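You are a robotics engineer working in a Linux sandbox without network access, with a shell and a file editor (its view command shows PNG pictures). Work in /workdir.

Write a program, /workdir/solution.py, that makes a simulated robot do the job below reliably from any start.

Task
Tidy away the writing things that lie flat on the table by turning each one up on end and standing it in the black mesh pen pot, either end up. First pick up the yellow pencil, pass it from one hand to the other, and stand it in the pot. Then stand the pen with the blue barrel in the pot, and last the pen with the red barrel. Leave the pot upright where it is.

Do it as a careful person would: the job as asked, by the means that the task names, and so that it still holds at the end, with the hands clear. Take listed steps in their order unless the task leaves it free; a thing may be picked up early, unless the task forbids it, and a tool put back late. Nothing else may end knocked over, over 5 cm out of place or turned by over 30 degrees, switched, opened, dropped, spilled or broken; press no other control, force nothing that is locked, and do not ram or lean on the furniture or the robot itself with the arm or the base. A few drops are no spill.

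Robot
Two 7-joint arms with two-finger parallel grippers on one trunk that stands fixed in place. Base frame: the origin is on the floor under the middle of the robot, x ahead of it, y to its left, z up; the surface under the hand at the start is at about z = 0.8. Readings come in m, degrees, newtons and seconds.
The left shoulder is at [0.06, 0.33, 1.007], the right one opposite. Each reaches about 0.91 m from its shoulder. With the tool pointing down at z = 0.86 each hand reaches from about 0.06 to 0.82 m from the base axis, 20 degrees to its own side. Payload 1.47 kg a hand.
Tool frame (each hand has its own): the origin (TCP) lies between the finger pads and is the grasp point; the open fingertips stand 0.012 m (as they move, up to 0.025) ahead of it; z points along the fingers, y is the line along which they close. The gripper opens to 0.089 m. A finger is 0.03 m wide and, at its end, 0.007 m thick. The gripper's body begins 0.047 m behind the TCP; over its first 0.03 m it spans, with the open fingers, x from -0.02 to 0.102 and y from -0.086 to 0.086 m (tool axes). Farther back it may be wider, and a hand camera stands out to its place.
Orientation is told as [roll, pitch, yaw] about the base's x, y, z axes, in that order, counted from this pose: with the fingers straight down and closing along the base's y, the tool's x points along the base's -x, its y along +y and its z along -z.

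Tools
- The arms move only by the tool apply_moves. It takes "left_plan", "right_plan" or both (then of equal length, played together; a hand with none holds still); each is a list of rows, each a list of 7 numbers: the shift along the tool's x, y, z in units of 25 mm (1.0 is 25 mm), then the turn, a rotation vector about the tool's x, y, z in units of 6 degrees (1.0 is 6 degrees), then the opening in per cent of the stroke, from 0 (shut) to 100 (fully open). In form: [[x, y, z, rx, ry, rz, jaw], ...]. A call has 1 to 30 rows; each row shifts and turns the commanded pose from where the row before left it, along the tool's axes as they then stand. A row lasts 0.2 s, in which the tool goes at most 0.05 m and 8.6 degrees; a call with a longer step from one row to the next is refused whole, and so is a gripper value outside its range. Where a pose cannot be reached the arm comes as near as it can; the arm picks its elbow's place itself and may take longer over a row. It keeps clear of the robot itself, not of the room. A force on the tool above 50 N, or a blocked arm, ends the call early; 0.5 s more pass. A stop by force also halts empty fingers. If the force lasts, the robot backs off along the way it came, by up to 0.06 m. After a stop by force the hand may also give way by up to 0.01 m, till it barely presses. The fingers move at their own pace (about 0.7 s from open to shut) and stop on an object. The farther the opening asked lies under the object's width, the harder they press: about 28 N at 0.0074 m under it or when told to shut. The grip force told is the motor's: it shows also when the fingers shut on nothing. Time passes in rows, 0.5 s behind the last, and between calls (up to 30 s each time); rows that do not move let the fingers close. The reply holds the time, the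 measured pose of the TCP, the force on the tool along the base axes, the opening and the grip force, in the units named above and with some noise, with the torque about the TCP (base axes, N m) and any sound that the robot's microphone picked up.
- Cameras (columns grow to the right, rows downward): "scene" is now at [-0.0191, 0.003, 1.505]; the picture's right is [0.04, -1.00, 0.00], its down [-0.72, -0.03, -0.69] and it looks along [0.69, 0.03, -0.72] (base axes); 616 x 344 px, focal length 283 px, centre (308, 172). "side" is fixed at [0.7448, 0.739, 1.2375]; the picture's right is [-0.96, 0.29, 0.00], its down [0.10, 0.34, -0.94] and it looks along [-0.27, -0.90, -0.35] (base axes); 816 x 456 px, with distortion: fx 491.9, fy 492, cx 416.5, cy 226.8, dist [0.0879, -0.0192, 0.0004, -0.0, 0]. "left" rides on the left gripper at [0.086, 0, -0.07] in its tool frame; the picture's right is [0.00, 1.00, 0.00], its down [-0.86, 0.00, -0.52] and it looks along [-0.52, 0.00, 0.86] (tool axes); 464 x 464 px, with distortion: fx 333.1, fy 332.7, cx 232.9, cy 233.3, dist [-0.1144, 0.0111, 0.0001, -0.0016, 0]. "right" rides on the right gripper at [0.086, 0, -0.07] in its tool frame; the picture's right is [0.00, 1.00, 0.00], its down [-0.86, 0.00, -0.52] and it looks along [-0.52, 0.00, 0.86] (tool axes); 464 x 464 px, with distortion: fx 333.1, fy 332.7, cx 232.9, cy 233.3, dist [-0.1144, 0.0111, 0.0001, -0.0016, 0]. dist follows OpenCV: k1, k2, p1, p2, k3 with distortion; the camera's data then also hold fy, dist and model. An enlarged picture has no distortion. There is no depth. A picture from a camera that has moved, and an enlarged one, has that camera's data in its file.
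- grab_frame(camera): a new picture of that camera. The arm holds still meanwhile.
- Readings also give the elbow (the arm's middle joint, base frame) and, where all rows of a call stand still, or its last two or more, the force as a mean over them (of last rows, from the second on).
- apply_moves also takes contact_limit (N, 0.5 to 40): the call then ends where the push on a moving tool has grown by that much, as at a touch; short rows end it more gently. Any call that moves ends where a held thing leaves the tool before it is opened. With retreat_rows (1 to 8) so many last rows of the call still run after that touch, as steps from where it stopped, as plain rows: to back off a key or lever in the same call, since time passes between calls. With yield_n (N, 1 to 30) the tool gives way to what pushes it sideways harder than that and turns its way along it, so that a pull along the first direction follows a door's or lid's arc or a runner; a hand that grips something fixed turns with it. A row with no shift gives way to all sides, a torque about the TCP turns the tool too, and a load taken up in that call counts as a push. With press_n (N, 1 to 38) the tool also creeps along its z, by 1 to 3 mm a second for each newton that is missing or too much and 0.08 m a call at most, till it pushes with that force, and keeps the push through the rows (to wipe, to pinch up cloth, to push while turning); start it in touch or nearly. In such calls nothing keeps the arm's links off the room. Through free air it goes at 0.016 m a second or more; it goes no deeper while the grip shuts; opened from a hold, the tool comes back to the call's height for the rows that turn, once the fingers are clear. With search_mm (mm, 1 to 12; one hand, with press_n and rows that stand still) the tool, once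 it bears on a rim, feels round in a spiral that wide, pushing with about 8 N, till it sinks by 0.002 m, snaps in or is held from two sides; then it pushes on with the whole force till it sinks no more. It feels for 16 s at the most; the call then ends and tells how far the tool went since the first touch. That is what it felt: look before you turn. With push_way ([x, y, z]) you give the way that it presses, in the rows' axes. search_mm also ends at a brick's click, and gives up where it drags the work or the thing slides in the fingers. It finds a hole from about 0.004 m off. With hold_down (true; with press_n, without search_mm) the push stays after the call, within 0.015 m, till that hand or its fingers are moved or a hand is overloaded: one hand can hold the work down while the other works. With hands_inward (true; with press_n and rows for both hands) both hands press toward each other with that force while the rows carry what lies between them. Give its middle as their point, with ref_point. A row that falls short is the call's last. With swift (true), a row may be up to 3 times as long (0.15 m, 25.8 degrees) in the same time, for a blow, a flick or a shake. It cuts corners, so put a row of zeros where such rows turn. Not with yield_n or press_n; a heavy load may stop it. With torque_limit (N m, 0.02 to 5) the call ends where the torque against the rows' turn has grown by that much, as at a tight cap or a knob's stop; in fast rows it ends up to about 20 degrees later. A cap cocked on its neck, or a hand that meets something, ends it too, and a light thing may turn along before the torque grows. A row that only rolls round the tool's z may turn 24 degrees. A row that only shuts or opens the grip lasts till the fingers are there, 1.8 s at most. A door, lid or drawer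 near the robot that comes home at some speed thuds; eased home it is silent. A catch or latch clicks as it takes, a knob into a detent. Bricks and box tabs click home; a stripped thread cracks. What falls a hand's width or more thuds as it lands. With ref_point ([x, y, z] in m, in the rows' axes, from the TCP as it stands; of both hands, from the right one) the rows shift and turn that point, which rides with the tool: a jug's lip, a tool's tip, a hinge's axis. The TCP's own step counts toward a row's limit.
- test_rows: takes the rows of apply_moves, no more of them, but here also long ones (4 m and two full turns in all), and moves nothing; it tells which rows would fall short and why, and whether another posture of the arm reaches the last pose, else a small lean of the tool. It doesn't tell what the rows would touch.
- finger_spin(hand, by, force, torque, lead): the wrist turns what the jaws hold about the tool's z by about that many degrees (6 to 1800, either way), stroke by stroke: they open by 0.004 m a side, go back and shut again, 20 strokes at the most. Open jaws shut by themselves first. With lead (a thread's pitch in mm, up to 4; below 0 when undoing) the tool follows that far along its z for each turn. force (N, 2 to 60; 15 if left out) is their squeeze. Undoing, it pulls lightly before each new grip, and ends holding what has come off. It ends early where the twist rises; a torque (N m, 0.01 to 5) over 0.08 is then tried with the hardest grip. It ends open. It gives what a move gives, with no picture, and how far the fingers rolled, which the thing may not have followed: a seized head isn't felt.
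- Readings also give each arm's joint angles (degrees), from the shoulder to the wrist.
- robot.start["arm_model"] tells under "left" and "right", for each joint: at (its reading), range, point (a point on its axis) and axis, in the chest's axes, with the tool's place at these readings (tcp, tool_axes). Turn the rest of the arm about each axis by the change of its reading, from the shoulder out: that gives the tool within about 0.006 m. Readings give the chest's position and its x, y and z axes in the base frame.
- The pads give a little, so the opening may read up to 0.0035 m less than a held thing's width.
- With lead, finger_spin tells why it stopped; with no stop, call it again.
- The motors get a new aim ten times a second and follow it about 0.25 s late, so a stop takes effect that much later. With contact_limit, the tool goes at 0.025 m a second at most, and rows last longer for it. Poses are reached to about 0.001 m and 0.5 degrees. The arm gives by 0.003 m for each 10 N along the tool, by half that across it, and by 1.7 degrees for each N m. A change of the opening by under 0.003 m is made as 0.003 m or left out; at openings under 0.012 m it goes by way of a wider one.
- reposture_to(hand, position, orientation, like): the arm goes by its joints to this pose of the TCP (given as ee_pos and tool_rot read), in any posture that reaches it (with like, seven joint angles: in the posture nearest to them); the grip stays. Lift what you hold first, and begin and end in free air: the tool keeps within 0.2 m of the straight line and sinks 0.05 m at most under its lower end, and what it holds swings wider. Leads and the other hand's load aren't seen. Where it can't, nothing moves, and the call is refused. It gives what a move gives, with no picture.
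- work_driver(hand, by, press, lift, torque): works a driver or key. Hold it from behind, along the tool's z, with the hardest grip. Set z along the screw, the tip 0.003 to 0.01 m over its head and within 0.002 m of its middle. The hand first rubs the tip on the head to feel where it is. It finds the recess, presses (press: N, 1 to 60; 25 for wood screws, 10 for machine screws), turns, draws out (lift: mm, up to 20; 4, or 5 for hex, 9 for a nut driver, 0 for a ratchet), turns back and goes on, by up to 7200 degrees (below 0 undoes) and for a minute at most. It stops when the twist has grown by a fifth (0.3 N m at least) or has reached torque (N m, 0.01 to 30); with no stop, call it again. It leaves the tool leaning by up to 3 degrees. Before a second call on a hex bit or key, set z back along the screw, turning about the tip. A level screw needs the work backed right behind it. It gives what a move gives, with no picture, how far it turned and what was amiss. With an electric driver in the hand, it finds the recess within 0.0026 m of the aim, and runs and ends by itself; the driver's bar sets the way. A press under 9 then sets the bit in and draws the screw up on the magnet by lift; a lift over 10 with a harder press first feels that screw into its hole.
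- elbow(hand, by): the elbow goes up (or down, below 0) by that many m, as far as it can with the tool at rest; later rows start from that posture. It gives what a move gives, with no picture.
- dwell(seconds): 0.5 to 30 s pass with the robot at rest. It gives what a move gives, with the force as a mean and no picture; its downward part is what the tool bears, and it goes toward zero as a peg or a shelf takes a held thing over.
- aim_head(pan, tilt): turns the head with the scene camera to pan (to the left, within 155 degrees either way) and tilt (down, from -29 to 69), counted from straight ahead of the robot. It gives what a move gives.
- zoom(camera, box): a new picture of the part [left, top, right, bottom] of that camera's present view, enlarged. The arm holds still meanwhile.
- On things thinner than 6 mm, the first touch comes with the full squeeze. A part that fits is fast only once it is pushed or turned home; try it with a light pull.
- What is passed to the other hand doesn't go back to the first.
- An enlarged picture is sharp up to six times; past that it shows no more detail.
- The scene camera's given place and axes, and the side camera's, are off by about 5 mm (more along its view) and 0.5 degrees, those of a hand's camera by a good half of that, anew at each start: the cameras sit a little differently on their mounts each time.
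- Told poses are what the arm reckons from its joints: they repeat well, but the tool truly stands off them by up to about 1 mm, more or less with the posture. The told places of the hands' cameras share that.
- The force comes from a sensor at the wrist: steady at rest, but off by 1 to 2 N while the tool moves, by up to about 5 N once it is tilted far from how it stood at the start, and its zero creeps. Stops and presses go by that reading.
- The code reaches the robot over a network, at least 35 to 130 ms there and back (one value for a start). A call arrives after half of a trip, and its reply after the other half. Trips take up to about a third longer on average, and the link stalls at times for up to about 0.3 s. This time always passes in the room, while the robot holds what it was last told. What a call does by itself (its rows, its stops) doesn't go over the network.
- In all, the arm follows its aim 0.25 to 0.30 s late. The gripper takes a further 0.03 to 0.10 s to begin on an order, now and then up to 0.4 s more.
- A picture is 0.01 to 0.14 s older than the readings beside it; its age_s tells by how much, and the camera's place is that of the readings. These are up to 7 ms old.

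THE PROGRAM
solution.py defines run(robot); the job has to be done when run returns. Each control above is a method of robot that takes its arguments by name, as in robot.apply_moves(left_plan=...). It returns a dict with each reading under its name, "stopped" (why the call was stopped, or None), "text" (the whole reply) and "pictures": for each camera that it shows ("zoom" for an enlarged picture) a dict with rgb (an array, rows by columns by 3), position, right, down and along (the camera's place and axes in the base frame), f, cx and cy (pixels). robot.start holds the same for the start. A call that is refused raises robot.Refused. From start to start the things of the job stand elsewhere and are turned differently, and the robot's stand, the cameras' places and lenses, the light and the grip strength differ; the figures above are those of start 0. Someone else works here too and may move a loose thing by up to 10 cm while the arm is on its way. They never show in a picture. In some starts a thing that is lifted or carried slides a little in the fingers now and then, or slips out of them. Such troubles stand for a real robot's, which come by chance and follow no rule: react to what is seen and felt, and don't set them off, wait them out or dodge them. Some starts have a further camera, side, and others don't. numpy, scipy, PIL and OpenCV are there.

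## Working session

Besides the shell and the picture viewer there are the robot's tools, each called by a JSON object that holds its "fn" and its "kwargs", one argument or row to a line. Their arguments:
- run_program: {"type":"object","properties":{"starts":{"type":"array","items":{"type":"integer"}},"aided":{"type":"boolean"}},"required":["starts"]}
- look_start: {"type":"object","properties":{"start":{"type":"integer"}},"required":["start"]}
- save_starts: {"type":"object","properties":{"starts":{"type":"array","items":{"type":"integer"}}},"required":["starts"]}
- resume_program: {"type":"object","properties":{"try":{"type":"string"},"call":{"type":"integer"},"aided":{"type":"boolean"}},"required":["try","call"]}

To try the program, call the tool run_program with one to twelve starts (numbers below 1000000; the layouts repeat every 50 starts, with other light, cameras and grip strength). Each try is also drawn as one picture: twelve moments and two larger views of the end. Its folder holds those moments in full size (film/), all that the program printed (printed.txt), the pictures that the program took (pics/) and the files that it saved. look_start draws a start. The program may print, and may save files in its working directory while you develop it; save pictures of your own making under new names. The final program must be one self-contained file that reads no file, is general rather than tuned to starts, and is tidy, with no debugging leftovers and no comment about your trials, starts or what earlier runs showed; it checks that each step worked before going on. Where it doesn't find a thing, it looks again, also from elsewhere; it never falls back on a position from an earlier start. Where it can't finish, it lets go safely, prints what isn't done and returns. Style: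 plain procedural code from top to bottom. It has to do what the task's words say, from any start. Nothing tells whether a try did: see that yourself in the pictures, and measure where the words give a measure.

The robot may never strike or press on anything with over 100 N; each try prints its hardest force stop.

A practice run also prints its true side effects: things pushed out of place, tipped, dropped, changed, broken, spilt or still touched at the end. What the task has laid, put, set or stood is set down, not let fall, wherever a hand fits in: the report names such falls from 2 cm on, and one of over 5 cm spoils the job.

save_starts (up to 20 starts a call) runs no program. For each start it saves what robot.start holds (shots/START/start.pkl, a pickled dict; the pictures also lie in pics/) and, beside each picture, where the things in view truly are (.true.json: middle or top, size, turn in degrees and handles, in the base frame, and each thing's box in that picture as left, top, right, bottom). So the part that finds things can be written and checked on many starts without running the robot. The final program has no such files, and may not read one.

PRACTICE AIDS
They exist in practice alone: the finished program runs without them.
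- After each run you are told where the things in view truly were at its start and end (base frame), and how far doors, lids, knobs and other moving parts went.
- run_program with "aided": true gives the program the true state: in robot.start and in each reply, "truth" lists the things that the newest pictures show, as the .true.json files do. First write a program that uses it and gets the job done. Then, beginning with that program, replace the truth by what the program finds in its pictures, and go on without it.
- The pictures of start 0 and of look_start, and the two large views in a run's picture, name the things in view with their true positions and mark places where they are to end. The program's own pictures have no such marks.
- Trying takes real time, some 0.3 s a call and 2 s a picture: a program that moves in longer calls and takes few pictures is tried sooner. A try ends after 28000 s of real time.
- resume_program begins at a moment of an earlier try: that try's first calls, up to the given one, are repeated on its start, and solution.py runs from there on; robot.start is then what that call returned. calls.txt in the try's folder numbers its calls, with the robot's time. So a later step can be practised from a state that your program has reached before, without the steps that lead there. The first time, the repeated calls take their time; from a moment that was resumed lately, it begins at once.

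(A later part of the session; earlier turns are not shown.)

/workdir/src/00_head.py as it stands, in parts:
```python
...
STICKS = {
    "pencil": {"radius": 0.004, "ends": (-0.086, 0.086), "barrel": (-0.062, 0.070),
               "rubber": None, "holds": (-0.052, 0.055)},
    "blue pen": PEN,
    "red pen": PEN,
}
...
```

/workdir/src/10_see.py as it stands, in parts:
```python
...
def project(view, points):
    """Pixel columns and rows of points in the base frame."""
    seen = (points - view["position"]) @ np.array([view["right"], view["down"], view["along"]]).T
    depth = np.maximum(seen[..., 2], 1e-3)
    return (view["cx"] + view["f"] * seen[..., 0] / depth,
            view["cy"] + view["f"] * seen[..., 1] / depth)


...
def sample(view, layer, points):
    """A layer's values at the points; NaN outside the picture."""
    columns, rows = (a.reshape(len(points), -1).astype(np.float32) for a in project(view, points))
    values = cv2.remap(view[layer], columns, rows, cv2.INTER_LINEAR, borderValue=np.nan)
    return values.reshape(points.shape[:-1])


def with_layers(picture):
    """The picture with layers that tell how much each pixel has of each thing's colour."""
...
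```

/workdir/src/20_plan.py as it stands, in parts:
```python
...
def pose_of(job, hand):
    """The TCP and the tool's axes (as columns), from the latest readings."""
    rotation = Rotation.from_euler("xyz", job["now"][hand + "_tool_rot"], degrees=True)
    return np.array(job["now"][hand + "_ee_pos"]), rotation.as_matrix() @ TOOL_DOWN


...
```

```bash
cd /workdir && cat src/30_act.py
```

```text
# ---------------------------------------------------------------- moving

def move(job, hand, stations, opening=None, step=0.035, rest=1, **options):
    """Lead a hand straight through (TCP, axes) stations. True if the moves ran to their end."""
    if opening is not None:
        job["opening"][hand] = opening
    jaw = 100 * job["opening"][hand] / STROKE
    tcp, tool = pose_of(job, hand)
    rows = []
    for next_tcp, next_tool in stations:
        twist = Rotation.from_matrix(tool.T @ next_tool).as_rotvec(degrees=True)
        count = int(np.ceil(max(np.linalg.norm(next_tcp - tcp) / step, np.linalg.norm(twist) / 8) - 1e-6))
        for i in range(count):
            axes = tool @ Rotation.from_rotvec(twist * i / count, degrees=True).as_matrix()
            rows.append([*((next_tcp - tcp) @ axes / count / 0.025), *(twist / count / 6), jaw])
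        tcp, tool = next_tcp, next_tool
    rows += [[0, 0, 0, 0, 0, 0, jaw]] * rest
    for first in range(0, len(rows), 30):
        job["now"] = job["robot"].apply_moves(**{hand + "_plan": np.array(rows[first:first + 30]).tolist()}, **options)
        if hand in job["held"] and not grips(job, hand, job["held"][hand][0]):
            print(f"The {job['held'].pop(hand)[0]} slipped out of the {hand} hand.")
            return False
        if job["now"]["stopped"]:
            return False
    return True


def shift(job, hand, by, **options):
    tcp, tool = pose_of(job, hand)
    return move(job, hand, [(tcp + by, tool)], **options)


def set_fingers(job, hand, opening):
    move(job, hand, [], opening, rest=3)


def grips(job, hand, name):
    """Whether the fingers stand about as far apart as the stick is thick."""
    return -0.005 < job["now"][hand + "_gripper_width"] - 2 * STICKS[name]["radius"] < 0.007


def travel(job, hand, tcp, tool, opening=None):
    """Bring a hand to a pose by a way that keeps clear of things. True if it got there."""
    start, start_tool = pose_of(job, hand)
    joints = np.array(job["now"][hand + "_joint angles"])
    (goal,), (goal_strain,) = postures(job, hand, tcp[None], tool[None])
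    if not np.isfinite(goal_strain):
        return False
    count = 3 + int(max(np.linalg.norm(tcp - start) / 0.03, np.abs(goal - joints)[4:].max() / 7))
    turning = arm_frames(job, hand, np.linspace(joints, goal, count))[3]
    turning[-1] = tool
    widest = max(opening or 0, job["now"][hand + "_gripper_width"])
    ways = []
    for height, front in every(TABLE_Z + np.array([0, 0.15, 0.22, 0.3, 0.38]), (1.0, 0.68, 0.6, 0.52)):
        raised = [np.maximum(end, [-1, -1, height]) for end in (start, tcp)]
        drawn = [np.minimum(end, [front, 1, 2]) for end in raised]
        stations = ([(spot, start_tool) for spot in spots_along(start, raised[0], drawn[0])]
                    + list(zip(np.linspace(*drawn, count), turning))[1:]
                    + [(spot, tool) for spot in spots_along(drawn[1], raised[1], tcp)])
        tcps, tools = (np.array(part) for part in zip(*stations))
        strain, room = assess(job, hand, tcps, tools, widest, job["held"].get(hand), in_transit=True)
        cost = (np.exp(-room / 0.012).sum() * 4 + 100 * (room < 0).sum() + np.minimum(strain, 30).max() / 3
                + 2 * np.linalg.norm(np.diff([start, *tcps], axis=0), axis=1).sum())
        ways.append((cost, stations, (height, front, room.min(), strain.max())))
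    note("travel", hand, tcp, goal, min(ways, key=lambda way: way[0])[::2])
    if not move(job, hand, min(ways, key=lambda way: way[0])[1], opening):
        return False
    return np.linalg.norm(pose_of(job, hand)[0] - tcp) < 0.015 and turn_needed(job, hand, tool) < 4


def spots_along(*corners):
    """Points about 3 cm apart along a line with corners, without its first."""
    return [spot for a, b in zip(corners, corners[1:])
            for spot in np.linspace(a, b, 1 + int(np.ceil(np.linalg.norm(b - a) / 0.03)))[1:]]


def park(job, hand):
    """Bring an empty hand high to its own side, out of the other's way and of the head's view."""
    home = np.array([0.38, SIDE[hand] * 0.5, TABLE_Z + 0.35])
    if np.linalg.norm(pose_of(job, hand)[0] - home) > 0.05:
        tools = stick_frames(level(np.radians(np.arange(0, 360, 15))), -UP)
        joints, strain = postures(job, hand, np.tile(home, (len(tools), 1)), tools)
        spin = np.abs(joints[:, 6] - job["now"][hand + "_joint angles"][6])
        travel(job, hand, home, tools[np.argmin(strain + spin / 60)])


def feel_down(job, hand, tcp, tool):
    """Lower the fingertips till they touch the table at this pose. False if they meet something else."""
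    if not move(job, hand, [(tcp + 0.04 * UP, tool), (tcp + 0.012 * UP, tool)], step=0.015):
        return False
    move(job, hand, [(tcp + 0.004 * UP, tool)], step=0.002, contact_limit=3)
    if not job["now"]["stopped"]:
        move(job, hand, [(tcp - 0.006 * UP, tool)], step=0.001, contact_limit=3)
    note("touch", pose_of(job, hand)[0] - tcp)
    return pose_of(job, hand)[0][2] - tcp[2] < 0.003


# ---------------------------------------------------------------- looking

def hand_view(job, hand):
    rows, columns = job["robot"].start["pictures"][hand]["rgb"].shape[:2]
    view = with_layers(job["robot"].zoom(camera=hand, box=[0, 0, columns, rows])["pictures"]["zoom"])
    view["position"] = view["position"] + pose_of(job, hand)[1] @ job["shift"][hand]
    return view


def scene_view(job, target, half_width):
    """An enlarged picture from the head that shows so much to each side of a point."""
    scene = job["scene"]
    size = np.array(scene["rgb"].shape[1::-1])
    half = size * min(0.5, half_width * scene["f"] / ((target - scene["position"]) @ scene["along"]) / size[0])
    centre = np.clip(project(scene, target - job["shift"]["scene"]), half, size - half)
    box = [int(edge) for edge in (*(centre - half), *(centre + half))]
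    view = with_layers(job["robot"].zoom(camera="scene", box=box)["pictures"]["zoom"])
    view["position"] = view["position"] + job["shift"]["scene"]
    return view


def close_view(job, hand, target):
    travel(job, hand, *plan_view(job, hand, target), STROKE)
    return hand_view(job, hand)


def table_views(job):
    """Pictures of the table, one by one: from the head, again with the arms aside, then from the hands."""
    for arms_aside in (False, True):
        if arms_aside:
            park(job, "left")
            park(job, "right")
        for x, y in itertools.product((0.68, 0.42), (0.0, 0.28, -0.28)):
            yield scene_view(job, np.array([x, y, TABLE_Z]), 0.32)
    for hand in ("right", "left"):
        for x, y in ((0.5, 0.05), (0.72, 0.05), (0.72, 0.35), (0.5, 0.35)):
            yield close_view(job, hand, np.array([x, SIDE[hand] * y, TABLE_Z]))
        park(job, hand)


def calibrate(job, hand):
    """Find where the hand's camera truly sits, unless an earlier picture showed the fingers better."""
    shift_found, clearness = camera_shift(hand_view(job, hand), *pose_of(job, hand))
    if clearness > job["clearness"][hand]:
        job["shift"][hand], job["clearness"][hand] = job["shift"][hand] + shift_found, clearness


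def look_at_lid(job):
    lid = find_lid(scene_view(job, np.array([0.8, 0.0, TABLE_Z + 0.1]), 0.55))
    note("lid", lid)
    job["boxes"] = DESK_ENDS + ([] if lid is None else [lid])


def survey(job):
    """Find the pot and the lid, and line the three cameras up with the arms."""
    job["now"] = job["robot"].aim_head(pan=5, tilt=48)
    job["scene"] = job["robot"].grab_frame(camera="scene")["pictures"]["scene"]
    for hand in SIDE:
        calibrate(job, hand)
        park(job, hand)
        calibrate(job, hand)
    look_at_lid(job)
    for view in table_views(job):
        pot = find_pot(view)
        if pot is None:
            continue
        job["pot"] = pot
        pot = find_pot(close_view(job, "right", pot + POT_HEIGHT / 2 * UP), pot, 0.12)
        if pot is None:
            continue
        job["pot"] = pot
        from_head = find_pot(scene_view(job, pot + POT_HEIGHT / 2 * UP, 0.18), pot, 0.05)
        if from_head is not None:
            job["shift"]["scene"] = pot - from_head
            job["boxes"][len(DESK_ENDS):] = [box + pot - from_head for box in job["boxes"][len(DESK_ENDS):]]
        return
    raise RuntimeError("the pen pot was not found")


def look_into_pot(job, hand):
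    """Note what stands in the pot, and how, from an empty hand's camera and from the head."""
    target = job["pot"] + 0.07 * UP
    views = [close_view(job, hand, target), scene_view(job, target, 0.18)]
    pot = find_pot(views[0], job["pot"], 0.12)
    if pot is not None:
        job["pot"] = pot
    for name in job["begun"]:
        pose = find_standing(views, name, job["pot"])
        if pose is None:
            job["standing"].pop(name, None)
        else:
            job["standing"][name] = pose


def locate(job, name):
    """Find a stick on the table, noting on the way where the others lie."""
    job["lying"].pop(name, None)
    for view in table_views(job):
        note_lying(job, view)
        if name in job["lying"]:
            return
    raise RuntimeError(f"the {name} was not found")


def note_lying(job, view):
    """Note the sticks that a picture shows lying; return their names."""
    poses = {name: find_lying(view, name) for name in STICKS if name not in job["standing"]}
    poses = {name: pose for name, pose in poses.items() if pose is not None}
    job["lying"].update(poses)
    return list(poses)


def check_hold(job, hand, view):
    """Note how the stick now sits in the hand. False if it cannot be seen there."""
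    held = find_held(view, job["held"][hand], *pose_of(job, hand))
    if held is not None:
        job["held"][hand] = held
    note("hold", hand)
    return held is not None


# ---------------------------------------------------------------- the steps of the job

def choose_pick(job, name, hands, tilt_costs):
    """A grip that serves for the next step; failing that, a way to bring the stick into the open."""
    def cheapest(plans):
        return min(plans, key=lambda plan: plan["cost"])

    pose = job["lying"][name]
    plan = cheapest([plan_grasp(job, hand, name, *pose, tilt_costs[hand]) for hand in hands])
    if plan["cost"] > DETOUR_COST:
        any_tilt = dict.fromkeys((-30, -15, 0, 15, 30, 45), 0.0)
        detour = cheapest([plan_grasp(job, hand, name, *pose, any_tilt, anyhow=True) for hand in hands]
                          + [plan_rake(job, hand, name, *pose) for hand in hands])
        if detour["cost"] + DETOUR_COST < plan["cost"]:
            plan = detour
    note("pick", name, plan["hand"], plan["kind"], plan["cost"], plan["dbg"])
    if not np.isfinite(plan["cost"]):
        raise RuntimeError(f"the {name} lies where no hand can get at it")
    return plan


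def pick_up(job, name, hands, to_pass):
    """One try at lifting a stick. It may also end with the stick lying in a better place."""
    tilt_costs = {hand: TILTS if to_pass else standing_costs(job, hand, name) for hand in hands}
    plan = choose_pick(job, name, hands, tilt_costs)
    hand = plan["hand"]
    park(job, OTHER[hand])
    for _ in range(4):
        if not travel(job, hand, plan["tcp"] + 0.06 * UP, plan["tool"], plan["opening"]):
            return
        view = hand_view(job, hand)
        if name not in note_lying(job, view):
            return
        earlier, plan = plan, choose_pick(job, name, [hand], tilt_costs)
        if np.linalg.norm(plan["tcp"] - earlier["tcp"]) < 0.015 and turn_needed(job, hand, plan["tool"]) < 8:
            break
    else:
        return
    job["opening"][hand] = plan["opening"]
    if not feel_down(job, hand, plan["tcp"], plan["tool"]):
        shift(job, hand, 0.06 * UP)
        return
    if plan["kind"] == "rake":
        shift(job, hand, 0.0012 * UP)
        shift(job, hand, plan["stroke"], step=0.005, contact_limit=8)
        shift(job, hand, 0.06 * UP)
        return
    shift(job, hand, 0.0006 * UP)
    set_fingers(job, hand, 0)
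    if not grips(job, hand, name):
        shift(job, hand, 0.06 * UP, opening=plan["opening"])
        return
    job["held"][hand] = plan["held"]
    del job["lying"][name]
    if shift(job, hand, 0.06 * UP, step=0.015) and plan["kind"] == "shift":
        lay_down(job, hand)


def lay_down(job, hand):
    """Lay the held stick on the table, in the open, and let go."""
    tcp, tool = plan_lay(job, hand)
    if travel(job, hand, tcp + 0.05 * UP, tool):
        feel_down(job, hand, tcp, tool)
        job["held"].pop(hand, None)
        set_fingers(job, hand, 0.03)
        shift(job, hand, 0.06 * UP)


def pass_over(job, giver):
    """Pass the held stick to the other hand. True once that hand alone has had it."""
    taker = OTHER[giver]
    name = job["held"][giver][0]
    plan = plan_pass(job, giver, standing_costs(job, taker, name)) if check_hold(job, giver, hand_view(job, giver)) else None
    if plan is None or not np.isfinite(plan["cost"]):
        lay_down(job, giver)
        return False
    note("pass", plan["cost"], plan["dbg"])

    def target():
        tcp, tool = pose_of(job, giver)
        _, middle, way = job["held"][giver]
        middle, way = tcp + tool @ middle, tool @ way
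        return middle, way, *taking_pose(name, middle, way, tcp, tool, plan["tilt"])

    if not travel(job, giver, plan["tcp"], plan["tool"]):
        return False
    _, _, tcp, tool = target()
    if not travel(job, taker, tcp - 0.06 * tool[:, 2], tool, TAKE_OPENING):
        return False
    if not check_hold(job, giver, hand_view(job, giver)):
        return False
    middle, way, tcp, tool = target()
    move(job, taker, [(tcp - 0.04 * tool[:, 2], tool)])
    move(job, taker, [(tcp, tool)], step=0.005, contact_limit=5)
    set_fingers(job, taker, 0)
    if not grips(job, taker, name):
        shift(job, taker, -0.06 * tool[:, 2], opening=TAKE_OPENING)
        return False
    job["held"] = {taker: in_tool(name, middle, way, *pose_of(job, taker))}
    set_fingers(job, giver, TAKE_OPENING)
    shift(job, giver, -0.06 * pose_of(job, giver)[1][:, 2])
    passed = grips(job, taker, name)
    park(job, giver)
    return passed


def stand_in_pot(job, hand):
    """Lower the held stick into the pot, let go just over its floor and see whether it stands."""
    def target():
        tilt, foot = long_part(job["held"][hand])
        tool = plan["frame"] @ turn("y", tilt)
        return job["pot"] + plan["spot"] - tool @ foot, tool

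    name = job["held"][hand][0]
    over_pot = False
    for _ in range(6):
        view = hand_view(job, hand)
        pot = find_pot(view, job["pot"], 0.12) if over_pot else None
        if pot is not None:
            job["pot"] = pot
        plan = plan_stand(job, hand, job["held"][hand]) if check_hold(job, hand, view) else None
        if plan is None or not np.isfinite(plan["cost"]):
            lay_down(job, hand)
            return
        note("stand", plan["cost"], plan["spot"], plan["frame"][:, 0], plan["forward"])
        tcp, tool = target()
        if np.linalg.norm(pose_of(job, hand)[0] - tcp - HOVER * UP) < 0.025 and turn_needed(job, hand, tool) < 8:
            break
        over_pot = travel(job, hand, tcp + (HOVER + 0.01) * UP, tool)
        if not over_pot:
            return
    else:
        return
    if not move(job, hand, [(tcp + HOVER * UP, tool), (tcp + 0.08 * UP, tool)], step=0.01):
        return
    lowered = move(job, hand, [(tcp + 0.025 * UP, tool)], step=0.005, contact_limit=4)
    if lowered:
        check_hold(job, hand, hand_view(job, hand))
        tcp, tool = target()
        move(job, hand, [(tcp, tool)], step=0.003, contact_limit=3)
    if hand in job["held"] and pose_of(job, hand)[0][2] > tcp[2] + 0.012:
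        move(job, hand, [(tcp + HOVER * UP, tool)], step=0.01)
        return
    note("release", hand)
    job["held"].pop(hand, None)
    set_fingers(job, hand, LET_GO)
    shift(job, hand, 0.012 * UP - 0.015 * tool[:, 2], step=0.005)
    shift(job, hand, 0.06 * UP - 0.04 * tool[:, 2], step=0.02)
    foot = job["pot"] + plan["spot"]
    rising = unit(job["pot"] + 0.033 * plan["forward"] + POT_HEIGHT * UP - foot)
    job["standing"][name] = (foot + 0.08 * rising, rising)
    look_into_pot(job, hand)


def put_away(job, name, to_pass):
    """Work on one stick, from whatever state it is in, till it stands in the pot."""
    hands = list(SIDE)
    job["begun"].append(name)
    for _ in range(16):
        for hand in [hand for hand in job["held"] if not grips(job, hand, name)]:
            del job["held"][hand]
        holder = next(iter(job["held"]), None)
        if holder is None:
            locate(job, name)
            pick_up(job, name, hands, to_pass)
        elif to_pass:
            if pass_over(job, holder):
                hands, to_pass = [OTHER[holder]], False
        else:
            stand_in_pot(job, holder)
        if name in job["standing"]:
            return
    raise RuntimeError(f"the {name} would not go into the pot")


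def run(robot):
    job = {"robot": robot, "now": robot.start, "arms": robot.start["arm_model"],
           "opening": dict.fromkeys(SIDE, STROKE), "clearness": dict.fromkeys(SIDE, 0.45),
           "shift": {camera: np.zeros(3) for camera in (*SIDE, "scene")},
           "pot": np.array([2.0, 0.0, TABLE_Z]), "boxes": list(DESK_ENDS),
           "lying": {}, "standing": {}, "held": {}, "begun": []}
    note("job", job)
    try:
        survey(job)
        for name in STICKS:
            put_away(job, name, to_pass=name == "pencil")
    except (RuntimeError, robot.Refused) as trouble:
        print(f"Cannot go on: {trouble}.")
    for hand in list(job["held"]):
        lay_down(job, hand)
    for hand in SIDE:
        park(job, hand)
    left_over = [name for name in STICKS if name not in job["standing"]]
    print("Not in the pot: " + ", ".join(left_over) if left_over else "All three stand in the pot.")
```

```bash
cd /workdir && cat dev/wrap.py dev/build.sh dev/views.py; ls runs runs/006*
```

```text
# ======== development wrapper
import pickle, sys, time, traceback
np.set_printoptions(precision=4, suppress=True, linewidth=250)
DEV = {"truth": {}, "views": [], "calls": 0, "tt": {}}
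NM = {'pencil': 'pencil', 'blue pen': 'blue ballpoint pen', 'red pen': 'red ballpoint pen'}
def _f(x):
    if isinstance(x, (float, np.floating)): return '%.4g' % round(float(x), 4)
    if isinstance(x, np.ndarray) and x.ndim: return '[' + ' '.join(_f(y) for y in x) + ']'
    if isinstance(x, (tuple, list)): return '(' + ' '.join(_f(y) for y in x) + ')'
    return str(x)
def note(*a):
    if a[0] == "job": DEV["job"] = a[1]; return
    job = DEV["job"]; T = DEV["truth"]; extra = ""
    if a[0] == "lying":
        if a[3] < 0.12: return
        t = T.get(NM[a[1]])
        if t: extra = "err " + _f(np.array([*((a[2][:2] - t['centre'][:2]) * 1000), (np.degrees(a[2][2]) - t['yaw'] + 180) % 360 - 180]).round(1))
    if a[0] == "pot" and 'pen pot' in T: extra = "err " + _f(((a[1] - T['pen pot']['centre'][:2]) * 1000).round(1))
    if a[0] in ("hold", "release") and a[1] in job["held"]:
        n, m, w = job["held"][a[1]]; p, R = pose_of(job, a[1]); t = T.get(NM[n]); W = R @ w
        extra = f"tilt {long_part(job['held'][a[1]])[0]:.1f} mid {_f((m*1000).round(1))} elev {np.degrees(np.arcsin(W[2])):.1f}"
        if t: extra += f" TRUE mid {_f((((t['centre'] - p) @ R) * 1000).round(1))} tilt {t.get('tilt')} z {t.get('foot_top_z')}"
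    if a[0] == "standing" and NM[a[1]] in T: extra = str({k: T[NM[a[1]]].get(k) for k in ('centre', 'yaw', 'tilt')})
    print("  #", *[_f(x) for x in a], extra)
class Spy:
    def __init__(s, r): s.r = r; s.start = r.start; s.Refused = r.Refused; s.see(r.start)
    def see(s, out):
        for t in out.get("truth") or []:
            old = DEV["truth"].get(t["name"]); DEV["truth"][t["name"]] = t
            if old and t["name"] in (*NM.values(), "pen pot") and old["centre"][2] < 0.86 and t["centre"][2] < 0.86 and np.linalg.norm(np.subtract(old["centre"], t["centre"])[:2]) > 0.008:
                print("  ! moved", t["name"], old["centre"], old.get("yaw"), "->", t["centre"], t.get("yaw"))
    def __getattr__(s, k):
        def call(**kw):
            out = getattr(s.r, k)(**kw); DEV["calls"] += 1; s.see(out)
            who = [f.name for f in traceback.extract_stack()[:-1]][-4:]
            if k == "apply_moves":
                h = "left" if "left_plan" in kw else "right"; ex = ""
                held = DEV["job"]["held"].get(h)
                if held and NM[held[0]] in [t["name"] for t in out.get("truth") or []]:
                    p, R = pose_of({"now": out}, h); ex = "inhand " + _f((((DEV["truth"][NM[held[0]]]['centre'] - p) @ R) * 1000).round(0))
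                print(DEV["calls"], out["t"], h[0], len(kw[h + "_plan"]), ">".join(w for w in who if w not in ("move", "put_away", "_run", "run")), out[h + "_ee_pos"], "w", out[h + "_gripper_width"], "F", out[h + "_contact_force"], "q", [round(x) for x in out[h + "_joint angles"]], ex, (out["stopped"] or "").replace("the force on the tool changed by as much as was asked", "TOUCH").split("; the commanded")[0][:150], [(a, b) for a, b in out.items() if "sound" in a or "short" in a or "heard" in a] or "")
            if k == "zoom":
                job = DEV["job"]; pic = dict(out["pictures"]["zoom"]); pic["rgb"] = cv2.imencode(".png", pic["rgb"])[1]
                DEV["views"].append(dict(call=DEV["calls"], cam=kw["camera"], who=who, pic=pic, truth=dict(DEV["truth"]), seen=[t["name"] for t in out.get("truth") or []], now={a: b for a, b in job["now"].items() if a not in ("pictures", "truth")},
                    **{a: pickle.loads(pickle.dumps(job[a])) for a in ("shift", "held", "pot", "lying", "standing")}))
                print(DEV["calls"], "zoom", kw["camera"], "view", len(DEV["views"]) - 1, ">".join(who[-3:-1]))
            return out
        return call
_run = run
_print = print
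LOG = open("log.txt", "w") if __name__ != "lib" else None
def print(*a):
    _print(*a, file=LOG, flush=True)
    if isinstance(a[0], str) and not a[0].startswith("  "): _print(*a)
def run(robot):
    try: _run(Spy(robot))
    except Exception: print(traceback.format_exc())
    pickle.dump(DEV["views"], open("views.pkl", "wb"))
cd /workdir; cat src/*.py dev/wrap.py > solution.py; python3 -m py_compile solution.py
import pickle,sys,cv2,numpy as np,glob
d=glob.glob('runs/'+sys.argv[1]+'*')[0]
V=pickle.load(open(d+'/views.pkl','rb'))
ids=[int(x) for x in sys.argv[2:]] or range(len(V))
ims=[]
for i in ids:
    im=cv2.imdecode(V[i]['pic']['rgb'],1); k=344/im.shape[0]; im=cv2.resize(im,None,fx=k,fy=k,interpolation=cv2.INTER_AREA)
    cv2.putText(im,f"{i} {V[i]['cam']}",(5,20),0,0.6,(255,255,0),2); ims.append(im)
rows=[[]]
for im in ims:
    if sum(i.shape[1] for i in rows[-1])+im.shape[1]>1400: rows.append([])
    rows[-1].append(im)
rows=[np.hstack(r) for r in rows]; W=max(r.shape[1] for r in rows)
cv2.imwrite('dev/g.png',np.vstack([np.pad(r,((0,0),(0,W-r.shape[1]),(0,0))) for r in rows])[...,::-1])
runs:
003_start0
004_start0
005_start0
006_start0

runs/006_start0:
calls.txt
film
film.png
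pics
printed.txt
solution.py
views.pkl
```

```bash
cd /workdir && python3 dev/views.py 006 9 10 11 12 25 26 && head -c 9000 runs/006_start0/printed.txt
```

```text
3 zoom left view 0 survey>calibrate
  # camera [0.0001 -0.0035 0.0047] 0.8491 
  # travel left [0.38 0.5 1.15] [-13.46 -20.53 -10.99 106.8 -3.846 93.4 -144] (0.7383 (0.8 1 0.104 0.1634)) 
4 4.9 l 14 survey>park>travel [0.3799, 0.5002, 1.15] w 0.0888 F [-0.2, -0.1, 0.1] q [35, -32, -43, 106, -21, 98, -126]   
5 zoom left view 1 survey>calibrate
  # camera [0 0 0.0003] 0.7951 
6 zoom right view 2 survey>calibrate
  # camera [-0.0038 0.0015 0.0036] 0.8427 
  # travel right [0.38 -0.5 1.15] [-13.46 -20.49 -11.01 106.7 -3.843 93.41 -144] (0.8157 (0.8 1 0.2185 0.1127)) 
7 9.0 r 15 survey>park>travel [0.3799, -0.5004, 1.1504] w 0.0888 F [-0.4, 0.4, -0.2] q [27, -29, -38, 106, -18, 97, -130]   
8 zoom right view 3 survey>calibrate
  # camera [0.0003 -0.0004 -0.0001] 0.7118 
9 zoom scene view 4 survey>look_at_lid
  # lid [[0.8121 -0.2243 0.8] [1.112 0.131 1.078]] 
10 zoom scene view 5 survey>table_views
  # pot [0.723 0.1539] 1.143 err [-9 -2.1]
  # travel right [0.6202 0.1539 1.008] [55.11 45.38 -18.34 53.49 -4.624 64.35 -134.6] (1.424 (0.8 1 0.1047 0)) 
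11 15.4 r 26 survey>close_view>travel [0.6168, 0.1554, 1.0085] w 0.0888 F [0.1, 0.1, -0.1] q [47, 44, -3, 54, -17, 66, -130]   
12 zoom right view 6 survey>close_view
  # pot [0.7294 0.1547] 1.14 err [-2.6 -1.3]
13 zoom scene view 7 run>survey
  # pot [0.7221 0.1525] 0.8686 err [-9.9 -3.5]
14 zoom scene view 8 locate>table_views
  # lying pencil [0.6181 0.1677 1.337] 0.8484 err [0.1 0.7 0.6]
  # lying blue pen [0.6504 -0.0148 -1.706] 0.9257 err [-1.6 1.2 0.2]
  # lying red pen [0.5445 -0.0909 -1.318] 0.3901 err [-1.5 2.1 0.5]
  # pick pencil left grip 1.031 (1 35 0 0 0.018) 
  # travel right [0.38 -0.5 1.15] [-13.46 -20.49 -11.01 106.7 -3.843 93.41 -129] (1.423 (0.8 1 0.113 0)) 
15 22.1 r 26 pick_up>park>travel [0.3793, -0.4996, 1.15] w 0.0888 F [-0.4, 0.2, -0.1] q [23, -27, -36, 106, -16, 96, -117]   
  # travel left [0.6055 0.1151 0.8891] [50.37 37.6 -22.92 84.36 -20.5 72.5 115.5] (1.572 (0.8 0.52 0.0325 0)) 
16 29.1 l 30 pick_up>travel [0.4973, 0.1794, 0.9333] w 0.028 F [-0.1, 0.2, 0.2] q [26, 9, 7, 114, -32, 73, 93]   
17 31.7 l 10 pick_up>travel [0.6057, 0.1148, 0.8899] w 0.028 F [-0.1, 0.2, 0.3] q [31, 36, 4, 83, -35, 78, 124]   
18 zoom left view 9 put_away>pick_up
  # lying pencil [0.6175 0.1666 1.341] 1.006 err [-0.5 -0.4 0.8]
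  # pick pencil left grip 0.0379 (1 35 0 0 0.018) 
19 33.5 l 5 pick_up>feel_down [0.6052, 0.1142, 0.8411] w 0.028 F [0.1, 0.1, 0.0] q [31, 40, 3, 85, -36, 73, 127]   
20 35.3 l 6 pick_up>feel_down [0.6052, 0.114, 0.8328] w 0.028 F [-0.1, 0.0, 0.4] q [31, 40, 3, 85, -36, 72, 127]   
21 37.4 l 11 pick_up>feel_down [0.6057, 0.1139, 0.8292] w 0.028 F [0.1, -0.1, 0.8] q [31, 41, 3, 85, -36, 72, 128]  stopped in row 7 (left hand): the force on the tool changed by as much as was asked; the commanded pose now li 
  # touch [0.0005 -0.0001 0.0001] 
22 38.4 l 2 pick_up>shift [0.6057, 0.1139, 0.8292] w 0.028 F [0.0, 0.1, 0.5] q [31, 41, 3, 85, -36, 72, 128]   
23 40.0 l 3 pick_up>set_fingers [0.6056, 0.1138, 0.8295] w 0.0077 F [-0.1, 0.1, 0.6] q [31, 40, 3, 85, -36, 72, 127]   
24 41.6 l 5 pick_up>shift [0.6052, 0.1135, 0.8897] w 0.0077 F [0.1, -0.2, -0.2] q [32, 36, 3, 83, -35, 78, 123] inhand [30 0 52]  
25 zoom left view 10 put_away>pass_over
  # held pencil [1.25 -0.0002 -0.0075 0] 0.9451 
  # hold left tilt 33.7 mid [30.3 -0.3 50.5] elev 1.1 TRUE mid [29.7 0.4 51.9] tilt 0 z [0.86, 0.868]
  # pass 1.483 (0.48 0.15 0.88 -90 45 0.0355) 
  # travel left [0.4797 0.2033 0.9051] [15.83 -1.386 -13.08 133.6 42.54 54.48 -114.8] (0.9113 (1.02 0.52 0.0669 0)) 
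26 49.0 l 30 pass_over>travel [0.4956, 0.1682, 1.0206] w 0.0077 F [-0.2, 0.0, -0.2] q [8, 5, 8, 101, 9, 84, -16] inhand [30 -0 52]  
27 53.4 l 19 pass_over>travel [0.4798, 0.2025, 0.9046] w 0.0077 F [0.0, -0.1, -0.2] q [3, -1, 0, 134, 43, 55, -115] inhand [30 -0 52]  
  # travel right [0.4814 0.0447 0.938] [40.06 9.279 -9.273 120.8 64.44 44.34 -105.7] (1.261 (0.8 1 0.052 0)) 
28 58.6 r 22 pass_over>travel [0.4812, 0.0457, 0.9374] w 0.032 F [-0.5, -0.1, -0.9] q [53, 10, -23, 121, 67, 46, -107]   
29 zoom left view 11 put_away>pass_over
  # held pencil [-0.5 0 -0.0085 0.0005] 0.8517 
  # hold left tilt 34.2 mid [30.1 0.1 50.9] elev -0.6 TRUE mid [30.5 -0.1 51.5] tilt 1 z [0.873, 0.884]
30 59.7 r 2 pass_over [0.4809, 0.0583, 0.923] w 0.032 F [-0.6, -0.2, -0.3] q [53, 13, -22, 120, 70, 45, -109]   
31 62.3 r 10 pass_over [0.48, 0.0873, 0.8952] w 0.032 F [-0.3, 0.1, -0.5] q [56, 19, -22, 117, 76, 44, -112]   
32 63.9 r 3 pass_over>set_fingers [0.4809, 0.0873, 0.8951] w 0.0077 F [-0.4, 0.4, -0.4] q [56, 19, -22, 116, 76, 44, -112]   
33 65.5 l 3 pass_over>set_fingers [0.4799, 0.2028, 0.9048] w 0.032 F [0.2, 0.1, -0.2] q [3, -1, 0, 134, 43, 55, -115]   
34 66.7 l 3 pass_over>shift [0.4799, 0.2369, 0.9549] w 0.032 F [0.1, 0.0, -0.2] q [0, -6, -3, 130, 38, 64, -112]   
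  # travel left [0.38 0.5 1.15] [-13.46 -20.53 -10.99 106.8 -3.846 93.4 -114] (0.7138 (0.8 1 0.0614 0)) 
35 70.3 l 14 pass_over>park>travel [0.3804, 0.5001, 1.1497] w 0.032 F [0.2, 0.0, 0.0] q [-15, -20, -10, 107, -3, 93, -114]   
36 zoom right view 12 put_away>stand_in_pot
  # held pencil [-7.63 -0.0141 0.0046 -0.0007] 0.7827 
  # hold right tilt 52.6 mid [35.5 -1 71.7] elev 7.1 TRUE mid [31.8 0.1 55.4] tilt 2 z [0.873, 0.884]
  # stand 7.517 [-0.0017 -0.017 0.007] [0 0 -1] [0.9659 0.2588 0] 
37 zoom right view 13 put_away>stand_in_pot
  # held pencil [-0.38 -0.001 0.0066 -0.0004] 0.8106 
  # hold right tilt 53.0 mid [35.7 -0.9 72.7] elev 7.5 TRUE mid [31.8 0.1 55.4] tilt 2 z [0.873, 0.884]
  # stand 7.884 [-0.0017 -0.017 0.007] [-0 0 -1] [0.9659 0.2588 0] 
38 zoom right view 14 put_away>stand_in_pot
  # held pencil [0 0.0002 0.0066 -0.0004] 0.8089 
  # hold right tilt 53.0 mid [35.6 -0.9 72.5] elev 7.5 TRUE mid [31.8 0.1 55.4] tilt 2 z [0.873, 0.884]
  # stand 7.864 [-0.0017 -0.017 0.007] [-0 0 -1] [0.9659 0.2588 0] 
39 zoom right view 15 put_away>stand_in_pot
  # held pencil [0 -0.0001 0.0075 -0.0003] 0.8172 
  # hold right tilt 53.0 mid [35.7 -0.9 72.7] elev 7.5 TRUE mid [31.8 0.1 55.4] tilt 2 z [0.873, 0.884]
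  # stand 7.877 [-0.0017 -0.017 0.007] [-0 0 -1] [0.9659 0.2588 0] 
40 zoom right view 16 put_away>stand_in_pot
  # held pencil [0 0 0.0056 -0.0006] 0.8185 
  # hold right tilt 53.0 mid [35.7 -1 72.7] elev 7.5 TRUE mid [31.8 0.1 55.4] tilt 2 z [0.873, 0.884]
  # stand 7.873 [-0.0017 -0.017 0.007] [-0 0 -1] [0.9659 0.2588 0] 
41 zoom right view 17 put_away>stand_in_pot
  # held pencil [-0.13 -0.0004 0.0046 -0.0007] 0.8188 
  # hold right tilt 53.1 mid [35.8 -1 73.1] elev 7.6 TRUE mid [31.8 0.1 55.4] tilt 2 z [0.873, 0.884]
  # stand 8.846 [-0.0042 -0.0042 0.007] [-0 -0 -1] [0.7071 0.7071 0] 
42 zoom right view 18 put_away>stand_in_pot
  # held pencil [0 0 0.0047 -0.0006] 0.8113 
  # hold right tilt 53.1 mid [35.8 -1 73.1] elev 7.6 TRUE mid [31.8 0.1 55.4] tilt 2 z [0.873, 0.884]
  # stand 8.846 [-0.0042 -0.0042 0.007] [-0 -0 -1] [0.7071 0.7071 0] 
43 zoom right view 19 put_away>stand_in_pot
  # held pencil [0.12 0.0004 0.0066 -0.0004] 0.8175 
  # hold right tilt 53.0 mid [35.7 -0.9 72.7] elev 7.5 TRUE mid [31.8 0.1 55.4] tilt 2 z [0.873, 0.884]
  # stand 7.886 [-0.0017 -0.017 0.007] [-0 0 -1] [0.9659 0.2588 0] 
44 zoom right view 20 put_away>stand_in_pot
  # held pencil [0 -0.0001 0.0066 -0.0004] 0.8142 
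  # hold right tilt 53.0 mid [35.8 -0.9 72.8] elev 7.5 TRUE mid [31.8 0.1 55.4] tilt 2 z [0.873, 0.884]
  # stand 7.897 [-0.0017 -0.017 0.007] [-0 0 -1] [0.9659 0.2588 0] 
45 zoom right view 21 put_away>stand_in_pot
  # held pencil [0 0.0001 0.0075 -0.0004] 0.8141 
  # hold right tilt 53.0 mid [35.7 -0.9 72.7] elev 7.5 TRUE mid [31.8 0.1 55.4] tilt 2 z [0.873, 0.884]
  # stand 7.892 [-0.0017 -0.017 0.007] [-0 0 -1] [0.9659 0.2588 0] 
46 zoom right view 22 put_away>stand_in_pot
  # held pencil [0 0 0.0047 -0.0007] 0.8246 
  # hold right tilt 53.0 mid [35.7 -1 72.7] elev 7.5 TRUE mid [31.8 0.1 55.4] tilt 2 z [0.873, 0.884]
  # stand 7.883 [-0.0017 -0.017 0.007] [-0 0 -1] [0.9659 0.2588 0] 
47 zoom right view 23 put_away>stand_in_pot
  # held pencil [0 0 0.0084 -0.0004] 0.816 
  # hold right tilt 53.0 mid [35.7 -1 72.7] elev 7.5 TRUE mid [31.8 0.1 55.4] tilt 2 z [0.873, 0.884]
  # stand 7.902 [-0.0017 -0.017 0.007] [-0 0 -1] [0.9659 0.2588 0] 
48 zoom right view 24 put_away>stand_in_pot
  # held pencil [-0.12 -0.0001 0.0075 -0.0004] 0.8115 
  # hold right tilt 53.1 mid [35.7 -0.9 72.9] elev 7.6 TRUE mid [31.8 0.1 55.4] tilt 2 z [0.873, 0.884]
  # stand 8.834 [-0.0042 -0.0042 0.007] [-0 0 -1] [0.7071 0.7071 0] 
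  # travel right [0.7133 0.1408 1.096] [35.96 51.31 -5.199 35.03 12.58 57.76 165.8] (4.238 (1.02 0.6 0.0266 5.741)) 
49 80.8 r 30 stand_in_pot>travel [0.5529, 0.1193, 1.0662] w 0.0077 F [0.1, -0.4, -0.1] q [67, 21, -37, 89, 44, 54, 52] inhand [32 -0 56]  
50 85.7 r 21 stand_in_pot>travel [0.7125, 0.14, 1.0962] w 0.0077 F [-0.3, 0.0, -0.2] q [48, 56, -46, 35, 50, 63, 156] inhand [31 -0 56]  
51 zoom right view 25 put_away>stand_in_pot
  # pot [0.731
```

View /workdir/dev/g.png

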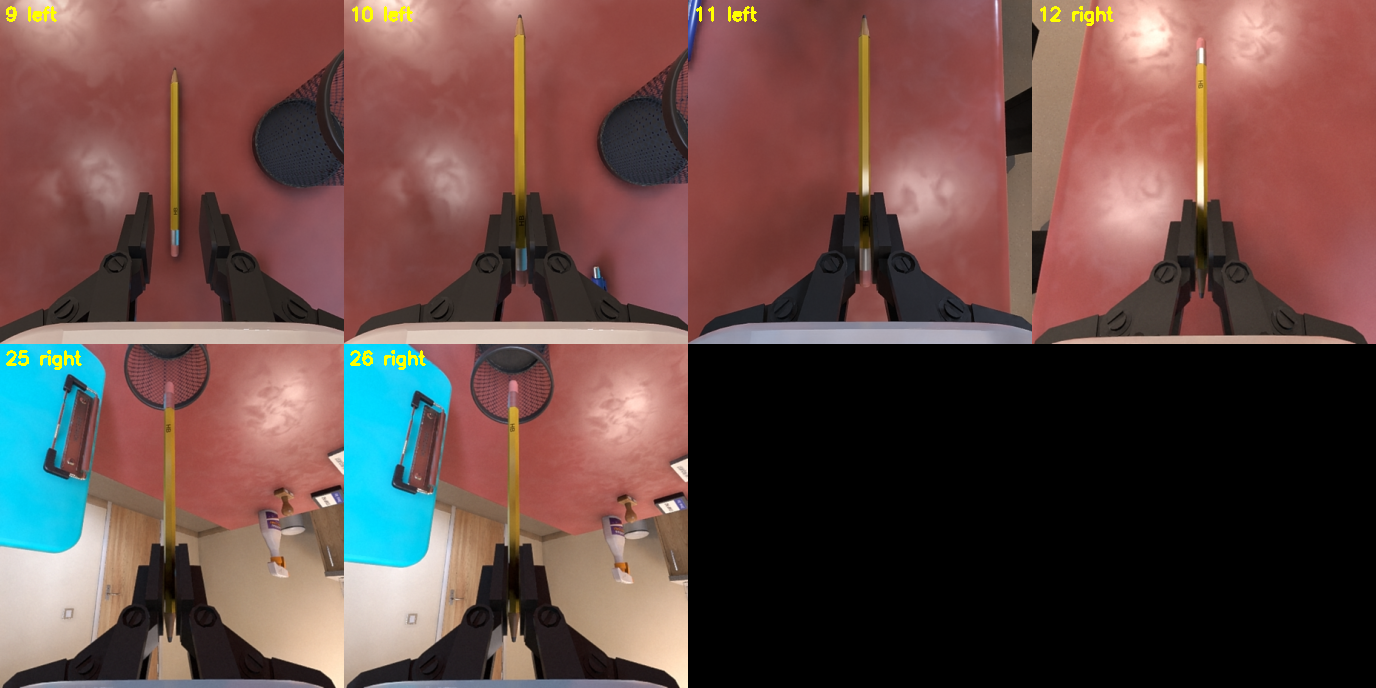

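```bash
cd /workdir && cat > dev/lib.py <<'EOF'
import glob, pickle, sys, cv2, numpy as np
np.set_printoptions(precision=4, suppress=True, linewidth=250)
NOTES=[]
def note(*a): NOTES.append(a)
exec(''.join(open(f).read() for f in sorted(glob.glob('/workdir/src/*.py'))))
NM = {'pencil': 'pencil', 'blue pen': 'blue ballpoint pen', 'red pen': 'red ballpoint pen'}
def load(run):
    return pickle.load(open(glob.glob('/workdir/runs/'+run+'*')[0]+'/views.pkl','rb'))
def view_of(v):
    pic=dict(v['pic']); pic['rgb']=cv2.imdecode(pic['rgb'],1); view=with_layers(pic)
    if v['cam']=='scene': view['position']=view['position']+v['shift']['scene']
    else: view['position']=view['position']+pose_of(v,v['cam'])[1]@v['shift'][v['cam']]
    return view
EOF
cat > dev/t_prof.py <<'EOF'
import sys; sys.path.insert(0,'dev')
from lib import *
V=load(sys.argv[1]); ims=[]
for i in map(int,sys.argv[2:]):
    v=V[i]; view=view_of(v); h=v['cam']; tcp,tool=pose_of(v,h)
    name,m,w=v['held'][h]
    t=v['truth'][NM[name]]
    s=np.arange(-0.1,0.1,0.0002); a=np.arange(-0.012,0.012,0.0002)
    pts=tcp+(m+s[None,:,None]*w+a[:,None,None]*np.array([0,1,0]))@tool.T
    c,r=project(view,pts); im=cv2.remap(view['rgb'],c.astype('f4'),r.astype('f4'),cv2.INTER_LINEAR)
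    lay=np.nan_to_num(sample(view,name,pts))
    g=(255*(im/255.)**0.5).astype('u1')
    im2=np.repeat((np.clip(lay,0,1)*255).astype('u1')[...,None],3,2)
    im=np.vstack([g,im2]).copy()
    for e in STICKS[name]['barrel']+STICKS[name]['ends']:
        x=int((e+0.1)/0.0002); cv2.line(im,(x,100),(x,140),(0,255,0),1)
    ims.append(im)
cv2.imwrite('dev/g.png',np.vstack(ims)[...,::-1])
EOF
python3 dev/t_prof.py 006 10 11 12 25
```

```text
(no output)
```

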